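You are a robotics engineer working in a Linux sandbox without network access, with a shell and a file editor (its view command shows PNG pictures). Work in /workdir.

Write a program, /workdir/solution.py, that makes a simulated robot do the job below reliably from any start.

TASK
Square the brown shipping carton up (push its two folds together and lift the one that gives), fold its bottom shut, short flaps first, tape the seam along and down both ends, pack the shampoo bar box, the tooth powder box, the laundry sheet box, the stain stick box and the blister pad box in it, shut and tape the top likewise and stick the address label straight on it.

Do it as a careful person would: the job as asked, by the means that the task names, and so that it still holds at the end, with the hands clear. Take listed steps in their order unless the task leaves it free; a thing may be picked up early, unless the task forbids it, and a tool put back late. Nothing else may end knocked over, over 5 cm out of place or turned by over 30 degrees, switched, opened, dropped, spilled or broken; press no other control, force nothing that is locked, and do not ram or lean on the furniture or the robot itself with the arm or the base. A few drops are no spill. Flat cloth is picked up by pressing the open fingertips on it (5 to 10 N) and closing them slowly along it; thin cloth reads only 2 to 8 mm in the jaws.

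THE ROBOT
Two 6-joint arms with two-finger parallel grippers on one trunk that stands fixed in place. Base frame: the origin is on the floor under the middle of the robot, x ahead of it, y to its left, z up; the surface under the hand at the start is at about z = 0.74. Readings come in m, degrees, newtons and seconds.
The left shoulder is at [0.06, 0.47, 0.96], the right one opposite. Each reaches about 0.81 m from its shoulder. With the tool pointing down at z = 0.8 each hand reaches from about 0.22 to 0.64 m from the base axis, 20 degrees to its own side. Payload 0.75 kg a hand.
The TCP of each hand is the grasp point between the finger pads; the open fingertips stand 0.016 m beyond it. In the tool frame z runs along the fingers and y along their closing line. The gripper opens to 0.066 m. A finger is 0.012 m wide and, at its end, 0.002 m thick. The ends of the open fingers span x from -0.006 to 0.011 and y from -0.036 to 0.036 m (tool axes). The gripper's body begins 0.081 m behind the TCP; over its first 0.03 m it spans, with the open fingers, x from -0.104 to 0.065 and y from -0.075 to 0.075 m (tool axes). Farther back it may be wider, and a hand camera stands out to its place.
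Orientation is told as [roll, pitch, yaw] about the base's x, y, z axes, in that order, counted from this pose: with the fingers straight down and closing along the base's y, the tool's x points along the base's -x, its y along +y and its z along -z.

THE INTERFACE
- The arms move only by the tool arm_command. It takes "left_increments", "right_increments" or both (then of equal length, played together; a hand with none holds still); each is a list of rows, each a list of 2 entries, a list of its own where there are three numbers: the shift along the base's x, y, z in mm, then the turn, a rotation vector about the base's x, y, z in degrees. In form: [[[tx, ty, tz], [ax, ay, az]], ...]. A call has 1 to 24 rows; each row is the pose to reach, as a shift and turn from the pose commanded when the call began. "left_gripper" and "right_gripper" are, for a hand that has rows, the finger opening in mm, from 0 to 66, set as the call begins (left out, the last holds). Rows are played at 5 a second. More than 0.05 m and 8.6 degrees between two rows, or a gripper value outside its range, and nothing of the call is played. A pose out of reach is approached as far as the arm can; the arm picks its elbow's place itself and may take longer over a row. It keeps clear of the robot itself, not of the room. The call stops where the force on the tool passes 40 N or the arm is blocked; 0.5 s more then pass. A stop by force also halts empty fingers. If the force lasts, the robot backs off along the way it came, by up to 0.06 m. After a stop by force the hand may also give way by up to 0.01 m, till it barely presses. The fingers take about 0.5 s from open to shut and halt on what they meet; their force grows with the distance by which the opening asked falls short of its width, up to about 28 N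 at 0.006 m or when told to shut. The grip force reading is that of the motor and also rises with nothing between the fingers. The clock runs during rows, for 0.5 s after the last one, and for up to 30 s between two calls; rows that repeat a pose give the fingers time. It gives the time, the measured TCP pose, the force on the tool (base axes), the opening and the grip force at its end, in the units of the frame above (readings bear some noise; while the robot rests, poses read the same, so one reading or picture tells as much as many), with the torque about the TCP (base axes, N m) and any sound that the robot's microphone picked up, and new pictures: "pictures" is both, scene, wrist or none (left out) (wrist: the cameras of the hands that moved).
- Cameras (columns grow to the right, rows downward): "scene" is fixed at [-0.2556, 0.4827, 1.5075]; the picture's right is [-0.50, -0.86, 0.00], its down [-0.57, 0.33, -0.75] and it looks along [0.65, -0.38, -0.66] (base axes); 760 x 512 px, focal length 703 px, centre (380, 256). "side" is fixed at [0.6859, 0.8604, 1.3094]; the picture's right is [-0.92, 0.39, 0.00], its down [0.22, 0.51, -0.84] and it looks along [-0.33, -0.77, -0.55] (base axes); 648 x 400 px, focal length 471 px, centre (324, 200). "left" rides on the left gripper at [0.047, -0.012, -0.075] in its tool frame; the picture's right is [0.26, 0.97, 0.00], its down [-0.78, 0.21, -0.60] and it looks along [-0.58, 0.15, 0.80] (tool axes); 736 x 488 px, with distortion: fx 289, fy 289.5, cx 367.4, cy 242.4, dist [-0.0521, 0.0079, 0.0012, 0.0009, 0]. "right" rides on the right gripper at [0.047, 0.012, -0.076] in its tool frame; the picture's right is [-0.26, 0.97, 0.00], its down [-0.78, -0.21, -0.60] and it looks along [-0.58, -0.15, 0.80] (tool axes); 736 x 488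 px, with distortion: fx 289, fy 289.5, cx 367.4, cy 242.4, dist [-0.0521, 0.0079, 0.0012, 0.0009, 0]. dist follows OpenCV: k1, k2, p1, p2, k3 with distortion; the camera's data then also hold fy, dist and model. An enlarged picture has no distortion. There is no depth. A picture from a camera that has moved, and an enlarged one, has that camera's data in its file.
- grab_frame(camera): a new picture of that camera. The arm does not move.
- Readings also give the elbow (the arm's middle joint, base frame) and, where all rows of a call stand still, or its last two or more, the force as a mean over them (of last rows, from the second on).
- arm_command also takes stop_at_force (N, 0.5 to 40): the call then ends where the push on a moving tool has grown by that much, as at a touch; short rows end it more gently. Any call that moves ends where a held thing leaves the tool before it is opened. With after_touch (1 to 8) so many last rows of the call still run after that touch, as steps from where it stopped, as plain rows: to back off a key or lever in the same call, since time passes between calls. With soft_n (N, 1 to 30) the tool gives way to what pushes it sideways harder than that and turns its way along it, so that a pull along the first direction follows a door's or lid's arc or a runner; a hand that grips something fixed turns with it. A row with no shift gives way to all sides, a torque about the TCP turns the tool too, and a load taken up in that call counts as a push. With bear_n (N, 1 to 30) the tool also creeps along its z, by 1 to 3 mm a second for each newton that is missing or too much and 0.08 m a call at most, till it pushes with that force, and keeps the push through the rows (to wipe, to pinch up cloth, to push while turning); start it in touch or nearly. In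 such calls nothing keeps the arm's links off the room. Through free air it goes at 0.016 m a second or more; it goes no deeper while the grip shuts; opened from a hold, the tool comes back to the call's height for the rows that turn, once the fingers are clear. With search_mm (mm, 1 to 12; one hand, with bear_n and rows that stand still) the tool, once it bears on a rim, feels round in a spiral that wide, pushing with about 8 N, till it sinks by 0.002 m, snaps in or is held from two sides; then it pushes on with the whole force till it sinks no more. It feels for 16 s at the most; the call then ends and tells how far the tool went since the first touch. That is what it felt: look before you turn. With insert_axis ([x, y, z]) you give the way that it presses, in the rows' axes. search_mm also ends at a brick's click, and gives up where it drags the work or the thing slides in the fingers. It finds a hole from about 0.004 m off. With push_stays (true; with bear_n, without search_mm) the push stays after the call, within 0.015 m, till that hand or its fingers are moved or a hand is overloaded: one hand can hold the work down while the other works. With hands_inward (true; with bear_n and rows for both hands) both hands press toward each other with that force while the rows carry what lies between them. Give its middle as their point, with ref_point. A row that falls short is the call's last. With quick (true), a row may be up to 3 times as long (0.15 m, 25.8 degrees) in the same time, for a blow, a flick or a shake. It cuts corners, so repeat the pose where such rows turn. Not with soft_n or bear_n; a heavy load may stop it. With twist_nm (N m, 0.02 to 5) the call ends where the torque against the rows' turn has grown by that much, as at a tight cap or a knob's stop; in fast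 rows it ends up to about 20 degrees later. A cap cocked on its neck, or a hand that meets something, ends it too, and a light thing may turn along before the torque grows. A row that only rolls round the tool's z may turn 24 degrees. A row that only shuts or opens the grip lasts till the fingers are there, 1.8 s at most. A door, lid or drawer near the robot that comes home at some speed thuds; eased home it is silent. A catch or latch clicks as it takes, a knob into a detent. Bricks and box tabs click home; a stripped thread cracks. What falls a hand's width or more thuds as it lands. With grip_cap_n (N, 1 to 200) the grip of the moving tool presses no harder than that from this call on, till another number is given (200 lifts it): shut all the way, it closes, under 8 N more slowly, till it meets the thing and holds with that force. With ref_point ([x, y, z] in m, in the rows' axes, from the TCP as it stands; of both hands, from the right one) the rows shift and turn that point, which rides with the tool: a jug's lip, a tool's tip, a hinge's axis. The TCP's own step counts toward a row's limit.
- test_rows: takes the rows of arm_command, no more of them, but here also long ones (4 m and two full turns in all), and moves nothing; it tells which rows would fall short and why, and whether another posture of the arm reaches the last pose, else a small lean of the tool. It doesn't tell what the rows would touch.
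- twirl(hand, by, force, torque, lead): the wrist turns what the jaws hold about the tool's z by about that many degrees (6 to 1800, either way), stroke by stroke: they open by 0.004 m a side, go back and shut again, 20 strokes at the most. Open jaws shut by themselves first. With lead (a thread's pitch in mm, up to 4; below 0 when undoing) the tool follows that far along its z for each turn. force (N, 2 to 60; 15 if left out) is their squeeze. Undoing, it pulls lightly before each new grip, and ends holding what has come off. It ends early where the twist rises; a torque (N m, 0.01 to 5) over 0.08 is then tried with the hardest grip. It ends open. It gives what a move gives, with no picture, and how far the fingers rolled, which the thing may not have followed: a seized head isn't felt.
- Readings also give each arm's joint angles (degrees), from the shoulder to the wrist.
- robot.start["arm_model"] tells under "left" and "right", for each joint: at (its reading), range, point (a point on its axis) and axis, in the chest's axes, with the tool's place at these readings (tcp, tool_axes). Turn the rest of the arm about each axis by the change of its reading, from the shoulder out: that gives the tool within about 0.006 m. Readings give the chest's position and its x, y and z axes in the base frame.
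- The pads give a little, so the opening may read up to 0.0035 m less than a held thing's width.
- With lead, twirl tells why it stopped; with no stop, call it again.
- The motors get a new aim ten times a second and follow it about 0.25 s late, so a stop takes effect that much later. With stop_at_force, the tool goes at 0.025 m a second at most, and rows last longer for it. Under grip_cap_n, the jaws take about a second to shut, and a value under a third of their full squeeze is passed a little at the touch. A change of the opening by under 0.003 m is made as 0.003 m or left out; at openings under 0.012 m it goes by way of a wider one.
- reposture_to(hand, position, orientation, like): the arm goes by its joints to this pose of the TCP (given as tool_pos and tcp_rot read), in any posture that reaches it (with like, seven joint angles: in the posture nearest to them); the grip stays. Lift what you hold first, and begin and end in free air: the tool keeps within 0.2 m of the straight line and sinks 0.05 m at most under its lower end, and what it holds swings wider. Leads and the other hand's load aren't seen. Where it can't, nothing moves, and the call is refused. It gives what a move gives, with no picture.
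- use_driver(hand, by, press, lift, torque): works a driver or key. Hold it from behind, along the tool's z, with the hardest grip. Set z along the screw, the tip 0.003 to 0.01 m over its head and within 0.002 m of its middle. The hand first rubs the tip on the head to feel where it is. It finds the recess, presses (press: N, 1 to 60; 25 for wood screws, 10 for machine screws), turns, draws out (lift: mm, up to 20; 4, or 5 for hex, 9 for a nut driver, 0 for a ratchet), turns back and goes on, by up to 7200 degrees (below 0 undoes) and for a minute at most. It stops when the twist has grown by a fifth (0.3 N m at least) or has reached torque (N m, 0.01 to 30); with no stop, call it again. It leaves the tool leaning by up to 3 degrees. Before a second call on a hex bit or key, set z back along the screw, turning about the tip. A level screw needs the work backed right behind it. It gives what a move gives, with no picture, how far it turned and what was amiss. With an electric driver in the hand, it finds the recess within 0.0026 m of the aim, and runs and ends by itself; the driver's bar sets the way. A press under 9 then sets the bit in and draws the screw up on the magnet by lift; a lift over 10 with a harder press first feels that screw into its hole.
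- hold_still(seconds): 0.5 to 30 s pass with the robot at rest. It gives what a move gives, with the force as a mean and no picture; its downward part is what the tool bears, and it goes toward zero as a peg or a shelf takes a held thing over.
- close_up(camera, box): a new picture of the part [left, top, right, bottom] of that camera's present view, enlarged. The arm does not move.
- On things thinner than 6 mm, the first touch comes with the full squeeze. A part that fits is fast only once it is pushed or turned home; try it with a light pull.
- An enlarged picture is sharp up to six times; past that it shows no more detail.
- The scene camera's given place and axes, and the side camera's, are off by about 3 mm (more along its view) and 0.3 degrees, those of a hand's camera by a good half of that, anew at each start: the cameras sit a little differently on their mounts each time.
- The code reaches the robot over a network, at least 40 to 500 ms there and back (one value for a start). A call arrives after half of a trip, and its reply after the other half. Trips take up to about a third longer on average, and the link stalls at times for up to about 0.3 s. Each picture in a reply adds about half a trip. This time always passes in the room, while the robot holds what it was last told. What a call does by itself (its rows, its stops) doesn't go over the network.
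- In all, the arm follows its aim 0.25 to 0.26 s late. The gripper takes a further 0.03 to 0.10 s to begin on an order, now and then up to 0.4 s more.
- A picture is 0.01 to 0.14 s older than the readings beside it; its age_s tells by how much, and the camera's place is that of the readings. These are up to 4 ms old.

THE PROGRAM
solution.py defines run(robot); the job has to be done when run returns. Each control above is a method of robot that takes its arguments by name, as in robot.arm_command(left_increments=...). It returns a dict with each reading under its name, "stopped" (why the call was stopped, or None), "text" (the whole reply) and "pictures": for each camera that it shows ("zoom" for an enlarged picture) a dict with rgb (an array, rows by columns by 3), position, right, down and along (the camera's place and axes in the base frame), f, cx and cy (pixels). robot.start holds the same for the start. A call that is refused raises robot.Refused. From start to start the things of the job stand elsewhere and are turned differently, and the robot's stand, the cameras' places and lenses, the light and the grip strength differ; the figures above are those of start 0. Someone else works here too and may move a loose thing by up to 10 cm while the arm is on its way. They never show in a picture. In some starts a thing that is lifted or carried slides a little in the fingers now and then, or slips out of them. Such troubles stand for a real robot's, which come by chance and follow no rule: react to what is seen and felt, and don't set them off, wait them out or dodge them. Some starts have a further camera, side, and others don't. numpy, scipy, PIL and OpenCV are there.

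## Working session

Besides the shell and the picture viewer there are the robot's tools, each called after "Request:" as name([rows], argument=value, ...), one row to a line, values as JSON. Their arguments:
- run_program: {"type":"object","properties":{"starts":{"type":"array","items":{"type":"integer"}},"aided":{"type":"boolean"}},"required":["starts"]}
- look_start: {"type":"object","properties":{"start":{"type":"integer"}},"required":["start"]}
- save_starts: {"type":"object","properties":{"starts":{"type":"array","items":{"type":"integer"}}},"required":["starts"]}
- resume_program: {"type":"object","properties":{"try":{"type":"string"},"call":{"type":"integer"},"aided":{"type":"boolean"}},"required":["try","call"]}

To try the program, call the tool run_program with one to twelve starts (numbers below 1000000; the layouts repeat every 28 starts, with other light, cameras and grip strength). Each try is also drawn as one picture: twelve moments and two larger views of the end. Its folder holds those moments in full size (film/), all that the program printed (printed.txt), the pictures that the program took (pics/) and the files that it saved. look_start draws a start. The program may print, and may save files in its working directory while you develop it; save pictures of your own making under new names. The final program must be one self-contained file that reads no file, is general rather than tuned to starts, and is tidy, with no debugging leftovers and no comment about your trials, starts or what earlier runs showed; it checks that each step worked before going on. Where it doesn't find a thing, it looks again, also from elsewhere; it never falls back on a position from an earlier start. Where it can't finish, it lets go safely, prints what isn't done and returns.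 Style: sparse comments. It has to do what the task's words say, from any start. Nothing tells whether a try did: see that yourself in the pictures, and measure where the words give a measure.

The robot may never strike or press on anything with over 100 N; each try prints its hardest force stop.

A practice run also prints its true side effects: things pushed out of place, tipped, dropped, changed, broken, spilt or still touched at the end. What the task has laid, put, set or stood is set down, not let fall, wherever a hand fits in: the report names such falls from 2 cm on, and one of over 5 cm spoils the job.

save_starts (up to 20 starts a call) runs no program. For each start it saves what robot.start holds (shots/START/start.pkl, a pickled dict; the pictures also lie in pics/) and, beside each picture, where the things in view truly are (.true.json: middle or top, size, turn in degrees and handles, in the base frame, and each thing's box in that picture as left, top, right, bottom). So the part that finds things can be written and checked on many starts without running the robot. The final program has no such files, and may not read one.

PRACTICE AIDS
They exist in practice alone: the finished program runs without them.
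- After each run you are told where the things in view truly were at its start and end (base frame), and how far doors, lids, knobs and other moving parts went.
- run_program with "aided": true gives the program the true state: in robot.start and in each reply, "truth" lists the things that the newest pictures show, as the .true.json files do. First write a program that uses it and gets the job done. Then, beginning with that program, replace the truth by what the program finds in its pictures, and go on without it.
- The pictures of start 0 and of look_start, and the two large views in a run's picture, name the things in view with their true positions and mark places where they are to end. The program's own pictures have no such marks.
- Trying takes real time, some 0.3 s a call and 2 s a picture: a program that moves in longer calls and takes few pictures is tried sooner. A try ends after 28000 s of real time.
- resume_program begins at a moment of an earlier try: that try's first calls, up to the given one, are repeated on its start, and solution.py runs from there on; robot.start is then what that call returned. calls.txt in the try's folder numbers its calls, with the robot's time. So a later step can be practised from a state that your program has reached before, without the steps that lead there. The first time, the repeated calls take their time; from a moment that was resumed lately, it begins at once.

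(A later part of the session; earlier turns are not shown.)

```bash
cd /workdir && ls src exp tools old && wc -l src/*.py && cat src/a_base.py src/b_arm.py
```

```text
exp:
dev.py
e1.py
e10.py
e11.py
e12.py
e13.py
e14.py
e15.py
e16.py
e17.py
e18.py
e19.py
e2.py
e20.py
e21.py
e22.py
e23.py
e24.py
e25.py
e26.py
e27.py
e28.py
e29.py
e3.py
e30.py
e31.py
e32.py
e33.py
e34.py
e4.py
e5.py
e6.py
e7.py
e8.py
e8a.py
e9.py
geo.py
gun.py
state.py

old:
b_arm.py
dev.py
dev_059.py
src_059

src:
a_base.py
b_arm.py
c_cam.py
d_robot.py
e_fit.py
f_things.py
g_calib.py
h_job.py
i_square.py
j_fold.py
k_tape.py
l_pack.py

tools:
an1.py
an2.py
an3.py
an4.py
an5.py
an6.py
an7.py
ckpt.py
colstat.py
colstat2.py
d_cal.py
d_close.py
d_fork.py
d_fork2.py
d_fork3.py
d_gun.py
d_gun2.py
d_pick.py
d_slot.py
d_stand.py
d_tape.py
d_tape2.py
d_twist.py
felt.py
last.sh
layouts.py
layouts2.py
layouts3.py
lg.sh
lib.py
maps.py
mock.py
mont.py
pics.py
rect.py
servo2.py
st.sh
stiff.py
t_cal.py
t_find.py
t_ik.py
tri.py
zm.sh
  128 src/a_base.py
  133 src/b_arm.py
   81 src/c_cam.py
  112 src/d_robot.py
  142 src/e_fit.py
  124 src/f_things.py
   50 src/g_calib.py
   15 src/h_job.py
   85 src/i_square.py
   71 src/j_fold.py
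  174 src/k_tape.py
  196 src/l_pack.py
 1311 total
"""Erects a flat carton, tapes its bottom, packs five boxes, tapes its top and labels it."""
from functools import cached_property

import cv2
import numpy as np
from scipy.spatial import cKDTree
from scipy.spatial.transform import Rotation

X, Y, Z = np.eye(3)
TOOL0 = np.diag([-1.0, 1.0, -1.0])
HANDS = ("left", "right")
TABLE = 0.74


def vec(*a):
    return np.array(a, float)


def unit(v):
    v = np.asarray(v, float)
    return v / (np.linalg.norm(v) + 1e-12)


def norm(v):
    return float(np.linalg.norm(v))


def grid(*axes):
    return np.stack(np.meshgrid(*axes, indexing="ij"), -1).reshape(-1, len(axes))


def sincos(degrees):
    return np.sin(np.radians(degrees)), np.cos(np.radians(degrees))


def rot(axis, degrees):
    return from_rotvec(unit(axis) * degrees)


def rotvec(R):
    return Rotation.from_matrix(R).as_rotvec(degrees=True)


def from_rotvec(v):
    return cv2.Rodrigues(np.radians(np.array(v, float)))[0]


def wrap(a, period=360.0):
    return (a + period / 2) % period - period / 2


def heading(v):
    return float(np.degrees(np.arctan2(v[1], v[0])))


def toward(azimuth, dip=0.0):
    a, d = np.radians([azimuth, dip])
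    return vec(np.cos(a) * np.cos(d), np.sin(a) * np.cos(d), -np.sin(d))


class Pose:
    def __init__(self, p, R=None):
        self.p = np.array(p, float)
        self.R = np.eye(3) if R is None else np.array(R, float)

    @property
    def yaw(self):
        return heading(self.R[:, 0])

    def __matmul__(self, o):
        if isinstance(o, Pose):
            return Pose(self.p + self.R @ o.p, self.R @ o.R)
        return np.asarray(o, float) @ self.R.T + self.p

    def inv(self):
        return Pose(-self.R.T @ self.p, self.R.T)

    def moved(self, d):
        return Pose(self.p + d, self.R)

    def turned(self, axis, degrees, about=None):
        R = rot(axis, degrees)
        c = self.p if about is None else np.asarray(about, float)
        return Pose(c + R @ (self.p - c), R @ self.R)

    def blend(self, o, s):
        return Pose(self.p + s * (o.p - self.p), from_rotvec(s * rotvec(o.R @ self.R.T)) @ self.R)

    def gap(self, o):
        return norm(o.p - self.p), norm(rotvec(o.R @ self.R.T))


def level(x, y, z, yaw):
    return Pose((x, y, z), rot(Z, yaw))


def aim(fingers, closing):
    """Tool axes with z along `fingers` and y as near to `closing` as can be."""
    z = unit(fingers)
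    y = unit(np.asarray(closing, float) - z * np.dot(closing, z))
    return np.column_stack([np.cross(y, z), y, z])


def from_rpy(rpy):
    return Rotation.from_euler("xyz", rpy, degrees=True).as_matrix() @ TOOL0


def to_rpy(R):
    return Rotation.from_matrix(R @ TOOL0).as_euler("xyz", degrees=True)


class Block:
    """A cuboid."""

    CORNERS = grid(*[(-0.5, 0.5)] * 3)

    def __init__(self, pose, size):
        self.pose, self.size = pose if isinstance(pose, Pose) else Pose(pose), np.array(size, float)

    def at(self, frame):
        return Block(frame @ self.pose, self.size)

    def distance(self, points):
        d = np.abs((points - self.pose.p) @ self.pose.R) - self.size / 2
        return np.linalg.norm(np.maximum(d, 0), axis=-1) + np.minimum(d.max(-1), 0)

    def corners(self):
        return self.pose @ (self.CORNERS * self.size)
class Chain:
    """One arm's kinematics, taken from the robot's own description."""

    def __init__(self, model, chest):
        keep = [0, 1, 3, 4, 5, 6]
        self.at = np.array(model["at"])[keep]
        self.range = np.array(model["range"])[keep]
        self.point = np.array(model["point"])[keep] + chest
        self.axis = np.array([unit(a) for a in np.array(model["axis"])[keep]])
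        self.tool = Pose(np.array(model["tcp"]) + chest, Rotation.from_matrix(np.array(model["tool_axes"]).T).as_matrix())
        self.shoulder, elbow, wrist = self.point[1], self.point[2], self.point[4]
        self.upper, self.fore, self.hand = norm(elbow - self.shoulder), norm(wrist - elbow), norm(self.tool.p - wrist)
        self.side = self.axis[0][2]
        self.crank = np.degrees(np.arccos((elbow - self.shoulder)[2] / self.upper))
        self.crank *= np.sign(np.dot(elbow - self.shoulder, toward(self.side * self.at[0])))
        self.crank -= self.at[1]

    def solve(self, pose, near=None):
        """Joint angles for a tool pose and their margin to the limits (degrees; below 0: out of reach)."""
        w = pose.p - self.hand * pose.R[:, 2] - self.shoulder
        azimuth, d = heading(w), norm(w)
        c = (d * d - self.upper ** 2 - self.fore ** 2) / (2 * self.upper * self.fore)
        bend = np.degrees(np.arccos(np.clip(c, -1, 1)))
        lean = np.degrees(np.arctan2(np.hypot(w[0], w[1]), w[2]))
        lean -= np.degrees(np.arctan2(self.fore * np.sin(np.radians(bend)), self.upper + self.fore * np.cos(np.radians(bend))))
        local = (rot(Z, azimuth) @ rot(Y, lean + bend)).T @ pose.R
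        b = np.degrees(np.arccos(np.clip(local[2, 2], -1, 1)))
        a = heading(local[:, 2])
        if near is not None and b < 1.5:
            a, b = self.side * near[3], b * np.cos(np.radians(a - self.side * near[3]))
        best = None
        for roll, pitch in ((a, b), (wrap(a + 180), -b)):
            spin = heading(((rot(Z, roll) @ rot(Y, pitch)).T @ local)[:, 0])
            q = vec(self.side * azimuth, lean - self.crank, bend + self.crank, self.side * roll, pitch, self.side * spin)
            if near is not None:
                q[[3, 5]] = near[[3, 5]] + wrap(q[[3, 5]] - near[[3, 5]])
            cost = -pitch if near is None else np.abs(q - near)[3:].sum()
            if best is None or cost < best[0]:
                best = cost, q
        q = best[1]
        margin = min((q - self.range[:, 0]).min(), (self.range[:, 1] - q).min(), (self.upper + self.fore - d) * 400)
        return q, margin

    def links(self, q):
        """A point and the axis of each joint, and the tool pose."""
        p, R, points, axes = vec(0, 0, 0), np.eye(3), [], []
        for k in range(6):
            points.append(p + R @ self.point[k])
            axes.append(R @ self.axis[k])
            R = R @ rot(self.axis[k], q[k] - self.at[k])
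            p = points[k] - R @ self.point[k]
        return np.array(points), np.array(axes), Pose(p, R) @ self.tool

    def forward(self, q):
        return self.links(q)[2]

    def jacobian(self, q):
        points, axes, tool = self.links(q)
        return np.vstack([np.cross(axes, tool.p - points).T, axes.T])

    def torques(self, q, loads=()):
        """Joint torques of the arm's own weight and of loads (force, place in the tool frame)."""
        points, axes, tool = self.links(q)
        forces = [(1, -7.8 * Z, (points[1] + points[2]) / 2), (2, -8.8 * Z, (points[2] + points[4]) / 2), (5, -7.8 * Z, tool @ vec(0, 0, -0.1))]
        forces += [(5, f, tool @ p) for f, p in loads]
        return sum((np.cross(p - points, f) * axes).sum(1) * (np.arange(6) <= last) for last, f, p in forces)


class Arm:
    """Turns true tool poses into commands that make up for sag, joint friction and encoder offsets."""

    FRICTION = vec(0.15, 0.22, 0.33, 0.22, 0.18, 0.14)
    LOADED_FRICTION = vec(0, 0.08, 0.02, 0, 0, 0)
    SAG = vec(0.85, 0.15, 0.14, 0.62, 0.35, 1.0)
    FLEX = vec(0, 0.03, 0.1, 0.5, 0.1, 0)

    def __init__(self, name, start):
        self.name = name
        self.chain = Chain(start["arm_model"][name], np.array(start["chest position"], float))
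        self.offset, self.drift, self.bias, self.way = np.zeros((4, 6))
        self.lens = Pose(vec(0, 0, 0))
        self.load, self.push, self.point = [], vec(0, 0, 0), vec(0, 0, 0.016)
        self.read(start)
        self.resume()

    def read(self, reply):
        self.told = Pose(reply[self.name + "_tool_pos"], from_rpy(reply[self.name + "_tcp_rot"]))
        self.q = self.chain.solve(self.told, np.delete(reply[self.name + "_joint angles"], 2))[0]
        self.width, self.force = reply[self.name + "_gripper_width"], np.array(reply[self.name + "_ft_force"], float)

    def strain(self, q):
        return self.chain.torques(q, self.load + [(-self.push, self.point)])

    def true_joints(self, q):
        return q + self.offset + self.FLEX * self.strain(q)

    @property
    def pose(self):
        return self.chain.forward(self.true_joints(self.q))

    def let_be(self):
        """Take the place where the tool stands as its goal."""
        self.goal, self.aim = self.pose, self.q.copy()

    def resume(self):
        """Start anew from the command that holds the arm where it is."""
        self.let_be()
        self.sent = self.chain.forward(self.q - self.SAG * self.strain(self.q) - self.drift)

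    def command(self, pose):
        q = self.chain.solve(pose, self.aim + self.offset)[0] - self.offset
        weight = self.strain(q)
        q -= self.FLEX * weight
        step = q - self.aim
        self.way = np.clip(self.way + step / 0.04, -1, 1)
        self.bias *= np.exp(-np.abs(step).max() / 40)
        self.goal, self.aim = pose, q
        band = self.FRICTION + self.LOADED_FRICTION * np.abs(weight)
        return self.chain.forward(q - self.SAG * weight + band * self.way - self.drift - self.bias)

    def learn(self):
        """Put what the free arm is off by down to the model."""
        off = np.clip(self.q - self.aim, -1, 1)
        self.drift, self.bias = np.clip(self.drift + 0.35 * off, -1, 1), np.clip(self.bias + 0.65 * off, -1, 1)
        self.aim = self.q.copy()

    @property
    def tip(self):
        return self.pose @ self.point

    @property
    def lag(self):
        return self.goal.p - self.pose.p
```

```bash
cd /workdir && cat src/c_cam.py src/d_robot.py
```

```text
BARE, WHITE, BROWN, ORANGE, RED, YELLOW, GREEN, TEAL, BLUE, PINK, DARK, UNSEEN = range(12)


def hue_chart():
    """The colour class by log(red / green) and log(blue / green), counted from the bare table's."""
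    lines = [((0, 0), (0.015, -0.07)), ((-0.05, 0.12), (-0.1, 0.17)), ((0.15, -0.22), (0.22, -0.56)), ((0.33, -0.7), (0.45, -2.9)),
             ((0.75, -0.1), (1.4, -1.1)), ((0.04, -0.4), (0.12, -2.9)), ((-0.24, -0.07), (-1, -0.85)), ((-0.32, 0.13), (-1.9, 0.1)),
             ((-0.24, 0.3), (-1.2, 0.7)), ((0.2, 0.18), (0.5, 0.3))]
    tree = cKDTree(np.vstack([np.linspace(a, b, 60) for a, b in lines]))
    return (tree.query(grid(np.arange(-200, 200), np.arange(-300, 100)) / 100)[1] // 60).astype(np.uint8).reshape(400, 400)


HUES = hue_chart()


def weigh(*pairs):
    """Per colour class: how much it speaks for a thing or against it."""
    weights = np.zeros(12, np.float32)
    for kinds, weight in pairs:
        weights[np.array(kinds)] = weight
    return weights


class View:
    """A picture without distortion, with its camera."""

    def __init__(self, picture, name):
        self.name, self.rgb = name, np.asarray(picture["rgb"])
        self.told = Pose(picture["position"], Rotation.from_matrix(np.column_stack([picture[k] for k in ("right", "down", "along")])).as_matrix())
        self.f, self.c = vec(picture["f"], picture.get("fy", picture["f"])), vec(picture["cx"], picture["cy"])
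        self.size = vec(self.rgb.shape[1], self.rgb.shape[0])
        self.pose, self.arm, self.table = self.told, None, vec(204, 188, 157)
        if np.any(picture.get("dist")):
            K = np.array([[self.f[0], 0, self.c[0]], [0, self.f[1], self.c[1]], [0, 0, 1]])
            self.rgb = cv2.undistort(self.rgb, K, np.array(picture["dist"], float))

    def depth(self, points):
        return (points - self.pose.p) @ self.pose.R[:, 2]

    def steepness(self, points):
        d = self.pose.p - points
        return np.maximum(d[..., 2], 0) / np.linalg.norm(d, axis=-1)

    def project(self, points, pose=None):
        pose = pose or self.pose
        p = (np.asarray(points, float) - pose.p) @ pose.R
        return np.clip(p[..., :2] / np.maximum(p[..., 2:], 1e-4), -9, 9) * self.f + self.c

    def sample(self, image, pixels, outside=0, how=cv2.INTER_LINEAR):
        px = np.asarray(pixels, np.float32)
        flat = px.reshape(-1, px.shape[-2], 2)
        got = cv2.remap(image, flat[..., 0], flat[..., 1], how, borderMode=cv2.BORDER_CONSTANT, borderValue=outside)
        return got.reshape(px.shape[:-1] + image.shape[2:])

    def kinds_at(self, points):
        return self.sample(self.kinds, self.project(points), UNSEEN, cv2.INTER_NEAREST)

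    @cached_property
    def logs(self):
        return np.log(cv2.GaussianBlur(self.rgb.astype(np.float32), (0, 0), 0.6) + 4)

    @cached_property
    def kinds(self):
        f = self.logs - np.log(self.table + 4).astype(np.float32)
        a, b = (np.clip(100 * (f[..., k] - f[..., 1]) + zero + 0.5, 0, 399).astype(int) for k, zero in ((0, 200), (2, 300)))
        kinds = HUES[a, b]
        dimmest = vec(-0.85, -0.7, -1.2, -1.2, -1.2, -1.1, -1.3, -1.1, -0.85, -1.1)
        return np.where(f.max(2) < dimmest[kinds], np.uint8(DARK), kinds)


def table_colour(views):
    """The commonest pale colour on the table's plane."""
    spots = grid(np.arange(0.3, 0.66, 0.01), np.arange(-0.6, 0.6, 0.01), [TABLE])
    f = np.vstack([v.sample(v.logs, v.project(spots)) for v in views])
    hue = f[:, [0, 2]] - f[:, 1:2]
    pale = (f[:, 1] > 4.5) & (np.abs(hue - (0.07, -0.19)) < (0.11, 0.12)).all(1)
    if pale.sum() < 30:
        return views[0].table
    f, hue = f[pale], hue[pale]
    crowd = cKDTree(hue).query_ball_point(hue[::7], 0.02, return_length=True)
    return np.exp(np.median(f[np.abs(hue - hue[::7][crowd.argmax()]).max(1) < 0.03], 0)) - 4
class Trouble(Exception):
    """A step did not work."""


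class Machine:
    """Both arms and the cameras."""

    def __init__(self, robot):
        self.robot = robot
        self.left, self.right = (Arm(name, robot.start) for name in HANDS)
        self.arms = {"left": self.left, "right": self.right}
        self.fixed = {name: View(p) for name, p in robot.start["pictures"].items() if name in ("scene", "side")}
        self.stopped, self.rips = None, 0

    def take(self, reply):
        for arm in self.arms.values():
            arm.read(reply)
        self.stopped = reply.get("stopped") or ("out of reach" if "out of reach" in reply["text"] else None)
        self.rips += "rip" in str(reply.get("heard"))
        return reply

    def move(self, left=None, right=None, speed=0.15, turn=37.0, grip=None, push=None, rest=0, ease=True, **options):
        """Take the hands along their poses, leg by leg in step (m/s, degrees/s). By hand: grip in mm, push in N at the end."""
        grip = dict(grip or {})
        push = {name: (self.arms[name].push, np.zeros(3) + force) for name, force in (push or {}).items()}
        paths = {name: [] for name in [*grip, *push]}
        paths.update({name: [p] if isinstance(p, Pose) else list(p) for name, p in zip(HANDS, (left, right)) if p is not None})
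        legs = max(1, *map(len, paths.values()))
        for name, path in paths.items():
            path.insert(0, self.arms[name].goal)
            path += [path[-1]] * (legs + 1 - len(path))
        gaps = np.array([[path[k].gap(path[k + 1]) for k in range(legs)] for path in paths.values()])
        marks = np.r_[0, np.cumsum((gaps / (0.2 * vec(speed, turn))).max((0, 2)) + 1e-6)]
        marks *= max([1] + [norm(b - a) / 3 / marks[-1] for a, b in push.values()])
        tail = min(0.25 * marks[-1], 0.3) if ease and marks[-1] > 0.5 else 0
        times = np.linspace(0, marks[-1] - tail, int(np.ceil(marks[-1] - tail - 1e-3)) + 1)[1:].tolist()
        times += [marks[-1]] * (rest + (tail > 0 or not times))
        places = np.interp(times, marks, np.arange(legs + 1))
        arms = [self.arms[name] for name in paths]
        rows = [[arm.sent for arm in arms]]
        for s in places:
            k = min(int(s), legs - 1)
            for name, (old, new) in push.items():
                self.arms[name].push = old + (new - old) * np.interp(s, np.arange(legs + 1), marks) / marks[-1]
            last, row = rows[-1], [arm.command(paths[arm.name][k].blend(paths[arm.name][k + 1], s - k)) for arm in arms]
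            parts = int(max((a.gap(b) / vec(0.048, 8.4)).max() for a, b in zip(last, row))) + 1
            rows += [[a.blend(b, (n + 1) / parts) for a, b in zip(last, row)] for n in range(parts)]
        for first in range(1, len(rows), 24):
            call = dict(options)
            for arm, poses in zip(arms, zip(*rows[first:first + 24])):
                call[arm.name + "_increments"] = [[(1000 * (p.p - arm.sent.p)).tolist(), rotvec(p.R @ arm.sent.R.T).tolist()] for p in poses]
                arm.sent = poses[-1]
                if arm.name in grip:
                    call[arm.name + "_gripper"] = float(grip.pop(arm.name))
            self.take(self.robot.arm_command(**call))
            if self.stopped:
                for arm in arms:
                    arm.push = vec(0, 0, 0)
                    arm.resume()
                return False
        return True

    def settle(self, *arms, within=0.0008, tries=2):
        """Bring free hands exactly to their goals."""
        for _ in range(tries):
            off = [arm for arm in arms if norm(arm.lag) > within]
            if not off:
                break
            for arm in off:
                arm.learn()
            self.move(**{arm.name: arm.goal for arm in off})

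    def feel(self, *arms, way=-Z, first=0.006, reach=0.02, step=0.003):
        """Step the hands on until each is held up. Gives how far each got, or None where it met nothing."""
        start = {arm: (arm.goal, arm.tip) for arm in arms}
        got = dict.fromkeys(arms)
        for far in np.arange(first, reach + step / 2, step):
            free = [arm for arm in arms if got[arm] is None]
            if free:
                whole = self.move(**{arm.name: start[arm][0].moved(far * way) for arm in free}, speed=0.025)
                for arm in free:
                    gone = (arm.tip - start[arm][1]) @ way
                    if far - gone > 0.0025 or not whole:
                        got[arm] = gone
        return [got[arm] for arm in arms]

    def swing(self, left=None, right=None, **options):
        """Go through free air by the joints. A goal is a pose or joint angles."""
        paths = {}
        for name, goal in zip(HANDS, (left, right)):
            if goal is not None:
                arm = self.arms[name]
                here = arm.chain.solve(arm.goal, arm.aim + arm.offset)[0]
                there = arm.chain.solve(goal)[0] if isinstance(goal, Pose) else goal
                path = [arm.chain.forward(here + s * (there - here)) for s in np.linspace(0, 1, 25)]
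                paths[name] = [p.moved(max(0, min(path[0].p[2], path[-1].p[2]) - p.p[2]) * Z) for p in path[1:]]
        return self.move(**paths, **{"speed": 0.2, **options})

    def reposture(self, arm, goal):
        """Let the robot find the way to a pose or to joint angles, also through a straight wrist."""
        q = (arm.chain.solve(goal)[0] if isinstance(goal, Pose) else goal) - arm.offset
        q -= (arm.SAG + arm.FLEX) * arm.strain(q)
        sent = arm.chain.forward(q)
        self.take(self.robot.reposture_to(hand=arm.name, position=sent.p.tolist(), orientation=to_rpy(sent.R).tolist(), like=np.insert(q, 2, 0).tolist()))
        arm.sent = sent
        arm.let_be()

    def hand_view(self, arm):
        view = View(self.robot.grab_frame(camera=arm.name)["pictures"][arm.name])
        view.arm, view.q, view.mount = arm, arm.q.copy(), arm.told.inv() @ view.pose
        view.pose = arm.pose @ view.mount @ arm.lens
        return view
```

```bash
cd /workdir && cat src/e_fit.py src/f_things.py
```

```text
def refine(residuals, x, spread, scale, rounds=2, worth=1):
    """Robust Gauss-Newton fit of x, held near 0 by its spread."""
    x = np.array(x, float)
    for _ in range(rounds):
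        r = residuals(x)
        J = np.column_stack([(residuals(x + 0.01 * d) - r) / 0.01 for d in np.eye(len(x))])
        step = np.zeros(len(x))
        for _ in range(5):
            w = worth / (1 + ((r + J @ step) / scale) ** 2) / scale ** 2
            H = J.T @ (J * w[:, None]) + np.diag(spread ** -2.0)
            step = -np.linalg.solve(H, J.T @ (w * r) + x / spread ** 2)
        x += step
    return x, np.sqrt(np.diag(np.linalg.inv(H)))


class Outline:
    """Points on the edges of some blocks, and where pictures show the rim of their silhouette."""

    def __init__(self, blocks, weights, spacing):
        self.weights, rows = weights, []
        for k, block in enumerate(blocks):
            for axis, bit in enumerate((4, 2, 1)):
                n = round(block.size[axis] / spacing)
                rows += [(8 * k + a, 8 * k + a + bit, (i + 0.5) / n) for a in range(8) if not a & bit for i in range(n)]
        self.a, self.b, self.s = map(np.array, zip(*rows))

    def points(self, blocks):
        corners = np.vstack([b.corners() for b in blocks])
        return corners[self.a] + self.s[:, None] * (corners[self.b] - corners[self.a])

    def rim(self, view, blocks, off):
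        """Which points lie on the silhouette's rim, their pixels, outward normals and pixels per mm."""
        corners, points = np.vstack([b.corners() for b in blocks]), self.points(blocks)
        both, part = np.vstack([points, corners]), np.r_[self.a, :len(corners)] // 8
        depth, px = view.depth(both), view.project(both)
        mask = np.zeros(view.rgb.shape[:2], np.uint8)
        for k in range(len(blocks)):
            hull = px[(part == k) & (depth > 0.02)]
            if len(hull) > 2:
                cv2.fillConvexPoly(mask, cv2.convexHull((16 * hull).astype(np.int32)), 1, shift=4)
        px, depth = px[:len(points)], depth[:len(points)]
        t = view.project(points + 0.01 * (corners[self.b] - corners[self.a])) - px
        n = t[:, ::-1] * (1, -1) / (np.linalg.norm(t, axis=1, keepdims=True) + 1e-9)
        side = np.subtract(*(view.sample(mask, px + d * n, 9, cv2.INTER_NEAREST).astype(int) for d in (-1.7, 1.7)))
        k = np.nonzero((np.abs(side) == 1) & (depth > 0.04))[0]
        zoom = view.f[0] / depth[k] / 1000
        n = n[k] * side[k, None]
        return k, px[k] + zoom[:, None] * off[:2] + n * off[2], n, zoom

    def across(self, view, px, n, steps):
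        return self.weights[view.sample(view.kinds, px[:, None] + steps[..., None] * n[:, None], UNSEEN, cv2.INTER_NEAREST)]

    def find(self, view, blocks, off, reach):
        """Look across the rim, as far as `reach` mm, for where the thing's colours give way to others."""
        k, px, n, zoom = self.rim(view, blocks, off)
        if not len(k):
            return k, px, n, zoom
        pitch = np.maximum(reach * zoom, 3)[:, None] / 12
        steps = np.arange(-19.5, 20) * pitch
        total = np.cumsum(self.across(view, px, n, steps), 1)
        inner, outer = (total[:, 6:-6] - total[:, :-12]) / 6, (total[:, 12:] - total[:, 6:-6]) / 6
        places = steps[:, 6:-6] + pitch / 2
        best, rows = ((inner - outer) * (1 - 0.4 * (places / pitch / 14) ** 2)).argmax(1), np.arange(len(k))
        good = (inner[rows, best] > 0.45) & (outer[rows, best] < -0.45)
        return k[good], (px + places[rows, best, None] * n)[good], n[good], zoom[good]

    def agreement(self, views, blocks, offs):
        """The share of the rim in sight that the pictures bear out, and how many points do."""
        good = bad = 0
        for view, off in zip(views, offs):
            k, px, n, zoom = self.rim(view, blocks, off)
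            if len(k):
                inner, outer = self.across(view, px, n, np.maximum(4 * zoom, 2.5)[:, None] * (-1, 1)).T
                good, bad = good + np.sum((inner > 0) & (outer < 0)), bad + np.sum((inner < 0) | (outer > 0.9))
        return good / (good + bad + 3), good


class Fit:
    """A shape, given as blocks by its parameters, fitted to its silhouettes. Each picture may be a little off and its colours may bleed."""

    def __init__(self, views, shape, spread, weights, reach=25, spacing=0.012):
        outline, m = Outline(shape(np.zeros(len(spread))), weights, spacing), len(spread)
        spread = np.r_[spread, np.ravel([(v.slack, v.slack, 0.7) for v in views])]
        x = np.zeros(len(spread))
        for far in [reach] + [r for r in (40, 25, 15, 9, 5, 4) if r <= reach]:
            blocks = shape(x[:m])
            seen = [outline.find(v, blocks, off, far) for v, off in zip(views, x[m:].reshape(-1, 3))]
            points = outline.points(blocks)
            slopes = np.array([(outline.points(shape(x[:m] + 0.1 * d)) - points) / 0.1 for d in np.eye(m)])

            def residuals(y, x=x):
                moved = points + np.tensordot(y[:m] - x[:m], slopes, 1)
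                return np.concatenate([(((v.project(moved[k]) - px) * n).sum(1) + off[2]) / zoom + n @ off[:2]
                                       for v, (k, px, n, zoom), off in zip(views, seen, y[m:].reshape(-1, 3))])

            worth = np.concatenate([np.minimum(zoom, 1) * 15 / (len(k) + 30) for k, px, n, zoom in seen])
            x, doubt = refine(residuals, x, spread, max(far / 3, 1.5), 1, worth)
        self.x, self.doubt, self.offs = x[:m], doubt[:m], x[m:].reshape(-1, 3)
        self.share, self.support = outline.agreement(views, shape(self.x), self.offs)


class Plan:
    """The table from above, in cells."""

    CELL = 0.004
    XS, YS = np.arange(0.12, 0.92, CELL), np.arange(-0.8, 0.8, CELL)

    @classmethod
    def spots(cls, z):
        return grid(cls.XS, cls.YS, [z]).reshape(len(cls.XS), -1, 3)

    @classmethod
    def evidence(cls, views, weights, z):
        """What the pictures say of each cell at that height. Steep views count most."""
        spots = cls.spots(z)
        votes = np.array([weights[v.kinds_at(spots)] for v in views])
        say = np.array([v.steepness(spots) ** 2 for v in views]) * (votes != 0)
        return ((votes * say).sum(0) / (say.sum(0) + 0.15)).astype(np.float32)

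    @classmethod
    def search(cls, evidence, blocks, yaws, count=1, setting=None):
        """The likeliest places (x, y, yaw) for the footprint of the blocks, which stands out from its setting."""
        half = int((max(np.linalg.norm(b.corners()[:, :2], axis=1).max() for b in blocks + [setting or blocks[0]]) + 0.012) / cls.CELL) + 1
        span, scores = cls.CELL * np.arange(-half, half + 1), []
        for yaw in yaws:
            cells = grid(span, span, [0]) @ rot(Z, yaw)
            gap = lambda b: b.distance(cells + b.pose.p[2] * Z).reshape(len(span), -1)
            off = np.min([gap(b) for b in blocks], 0)
            inside, around = off <= 0, (off > 0) & (gap(setting) < 0 if setting else off < 0.012)
            kernel = inside / inside.sum() - (1 if setting else 0.5) * around / around.sum()
            scores.append(cv2.filter2D(evidence, -1, kernel.astype(np.float32), borderType=cv2.BORDER_CONSTANT))
        best, turn, places = np.max(scores, 0), np.argmax(scores, 0), []
        for _ in range(count):
            i, j = np.unravel_index(best.argmax(), best.shape)
            places.append((cls.XS[i], cls.YS[j], yaws[turn[i, j]]))
            best[max(i - 10, 0):i + 11, max(j - 10, 0):j + 11] = -9
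        return places

    @classmethod
    def read(cls, chart, points):
        i, j = (np.clip(np.rint((points[..., k] - axis[0]) / cls.CELL).astype(int), 0, len(axis) - 1) for k, axis in enumerate((cls.XS, cls.YS)))
        return chart[i, j]
LONG, SHORT, CARD = 0.24, 0.17, 0.0035
HALF_LONG, HALF_SHORT, FLAP, HALF = 0.051, 0.047, 0.086, 0.1366
TOP = HALF_LONG + CARD
FRONT, RIGHT, BACK, LEFT = range(4)
FLAT = Block((0, 0, 0.0062), (LONG + SHORT + 0.002, 2 * HALF - 0.002, 0.0085))
BOXES = {"shampoo bar": (GREEN, (0.07, 0.05, 0.034)), "tooth powder": (TEAL, (0.07, 0.045, 0.036)), "laundry sheet": (BLUE, (0.1, 0.052, 0.03)),
         "stain stick": (YELLOW, (0.095, 0.034, 0.032)), "blister pad": (PINK, (0.08, 0.048, 0.026))}
GUN_LEVEL, LABEL_LEVEL = TABLE + 0.029, TABLE + 0.075
GUN = [Block((-0.0885, -0.016, 0.003), (0.13, 0.02, 0.032)), Block(level(0.1227, -0.026, 0.003, -44.6), (0.075, 0.004, 0.048))]
GUN += [Block(level(0.0356, 0.012, 0.003, a), (0.101, 0.02, 0.046)) for a in np.arange(0, 180, 22.5)]
LABEL = Block((0, 0, 0), (0.114, 0.076, 0.0004))
FEEDER = Block((0.026, 0, -0.038), (0.118, 0.12, 0.075))
CARDBOARD = weigh(([BROWN], 1), ([ORANGE], 0.8), ([BARE, WHITE], -1), ([GREEN, TEAL, BLUE, PINK], -0.7))


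def nudged(pose, x):
    return Pose(pose.p + vec(x[0], x[1], 0) / 1000, rot(Z, x[2]) @ pose.R)


def place(views, blocks, weights, guess, reach=25, spacing=0.01):
    """Slide and turn a thing on the table till it fits the pictures."""
    fit = Fit(views, lambda x: [b.at(nudged(guess, x)) for b in blocks], vec(40, 40, 25), weights, reach, spacing)
    fit.pose = nudged(guess, fit.x)
    return fit


def best_of(fits, share=0.5, support=12):
    """The first of the fits that is plainly right, else the best one that will do."""
    best = None
    for fit in fits:
        if fit.share > share and fit.support >= support and fit.doubt[:2].max() < 9 and (not best or fit.share > best.share):
            best = fit
            if fit.share > 0.85:
                break
    return best


def find_flat(views):
    """The flat carton's middle, its x toward the fold that gives. That is the end farther from the slots of the upper face."""
    places = Plan.search(Plan.evidence(views, CARDBOARD, TABLE + 0.01), [FLAT], np.arange(-150, 30, 5))
    fit = best_of(place(views, [FLAT], CARDBOARD, level(x, y, TABLE, yaw), 40, 0.015) for x, y, yaw in places)
    if fit:
        def slots(pose):
            dips = []
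            for v in views:
                spots = pose @ grid(-0.035 + np.linspace(-0.012, 0.012, 25), np.r_[-0.12:-0.06:8j, 0.06:0.12:8j], [0.012]).reshape(25, -1, 3)
                light, card = v.sample(v.logs[..., 0], v.project(spots)), (v.kinds_at(spots) == BROWN)[[0, 1, -2, -1]].all(0)
                dips += list((np.median(light, 0) - light.min(0))[card])
            return np.median(dips) if len(dips) > 3 else np.nan

        other = fit.pose.turned(Z, 180)
        return other if slots(other) > 1.5 * slots(fit.pose) + 0.05 else fit.pose


def find_box(views, name, near=None, mask=1):
    """A box as it lies: a block whose x is the longer side of its footprint."""
    colour, (a, b, c) = BOXES[name]
    weights = weigh(([colour], 1), ([WHITE], 0.7 if colour == BLUE else 0.3), ([BARE], -1), ([BROWN], -0.7))
    if colour == BLUE:
        weights[PINK] = 0.6

    def fitted(size, x, y, yaw):
        fit = place(views, [Block((0, 0, 0), size)], weights, level(x, y, TABLE + size[2] / 2, yaw), 15, 0.006)
        fit.block, fit.share = Block(fit.pose, size), fit.share - 0.08 * (size[2] != c)
        inner = np.concatenate([v.kinds_at(fit.pose @ (grid(*[np.linspace(-0.48, 0.48, 6)] * 3) * size)) for v in views])
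        fit.share *= np.mean(inner[inner < DARK] == colour) > 0.08 if np.any(inner < DARK) else 0
        return fit

    def tries():
        if near:
            yield fitted(near.size, *near.pose.p[:2], near.pose.yaw)
        own = cv2.GaussianBlur(Plan.evidence(views, weigh((range(DARK), -0.01), ([colour], 1)), TABLE + c), (0, 0), 5)
        evidence = np.where(own * mask > 0.25 * (own * mask).max(), Plan.evidence(views, weights, TABLE + c), np.float32(-1))
        for size in ((a, b, c), (a, c, b), (b, c, a)):
            for spot in Plan.search(evidence, [Block((0, 0, 0), size)], np.arange(0, 180, 15), 2 if size[2] == c else 1):
                yield fitted(size, *spot)

    fit = best_of(tries())
    return fit and fit.block


def find_gun(views, near=None):
    weights = weigh(([RED, ORANGE], 1), ([PINK], 0.5), ([BARE, WHITE], -1), ([BROWN], -0.7))

    def tries():
        if near:
            yield place(views, GUN, weights, near, 15)
        for x, y, yaw in Plan.search(Plan.evidence(views, weights, GUN_LEVEL + 0.015), GUN, np.arange(-180, 180, 10), 2):
            yield place(views, GUN, weights, level(x, y, GUN_LEVEL, yaw))

    fit = best_of(tries(), 0.45, 20)
    return fit and fit.pose


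def find_label(views, near=None):
    """The label's middle, its x pointing from the free end into the dark feeder."""
    def fitted(guess):
        steep = [v for v in views if v.steepness(guess.p) > 0.4] or views
        fit = place(steep, [LABEL], weigh(([WHITE], 1), ([DARK], -1), ([BARE], -0.7)), guess, 15, 0.006)
        rim = np.vstack([grid(np.linspace(-0.015, 0.07, 8), (-0.05, 0.05), [0]), grid([0.072], np.linspace(-0.04, 0.04, 8), [0])])
        around = np.concatenate([v.kinds_at(fit.pose @ rim) for v in steep])
        fit.share *= np.sum(around == DARK) > 0.7 * np.sum(around != UNSEEN)
        return fit

    def tries():
        if near:
            yield fitted(near)
        evidence = Plan.evidence(views, weigh((range(DARK), 0.2), ([WHITE], 1), ([DARK], -1)), LABEL_LEVEL)
        for x, y, yaw in Plan.search(evidence, [LABEL], np.arange(-180, 180, 10), 4, FEEDER):
            yield fitted(level(x, y, LABEL_LEVEL, yaw))

    fit = best_of(tries(), 0.55)
    return fit and fit.pose


def find_edge(views):
    """The table's front edge: a frame on it whose x points onto the table."""
    spots, steps = Plan.spots(TABLE), 0
    for v in views:
        logs, bare = v.sample(v.logs, v.project(spots)), v.kinds_at(spots) == BARE
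        step = np.linalg.norm(np.roll(logs, -1, 0) - np.roll(logs, 1, 0), axis=2)
        steps += np.clip(step - 0.06, 0, 0.25) * np.roll(bare, -2, 0) * np.roll(bare, -5, 0) * (np.roll(logs[..., 1], 2, 0) > 3.6)
    line = grid([0], np.arange(-0.55, 0.55, 0.008), [0])
    return max((level(x, 0, TABLE, yaw) for x in np.arange(0.14, 0.4, 0.004) for yaw in range(-12, 13)), key=lambda e: Plan.read(steps, e @ line).sum())
```

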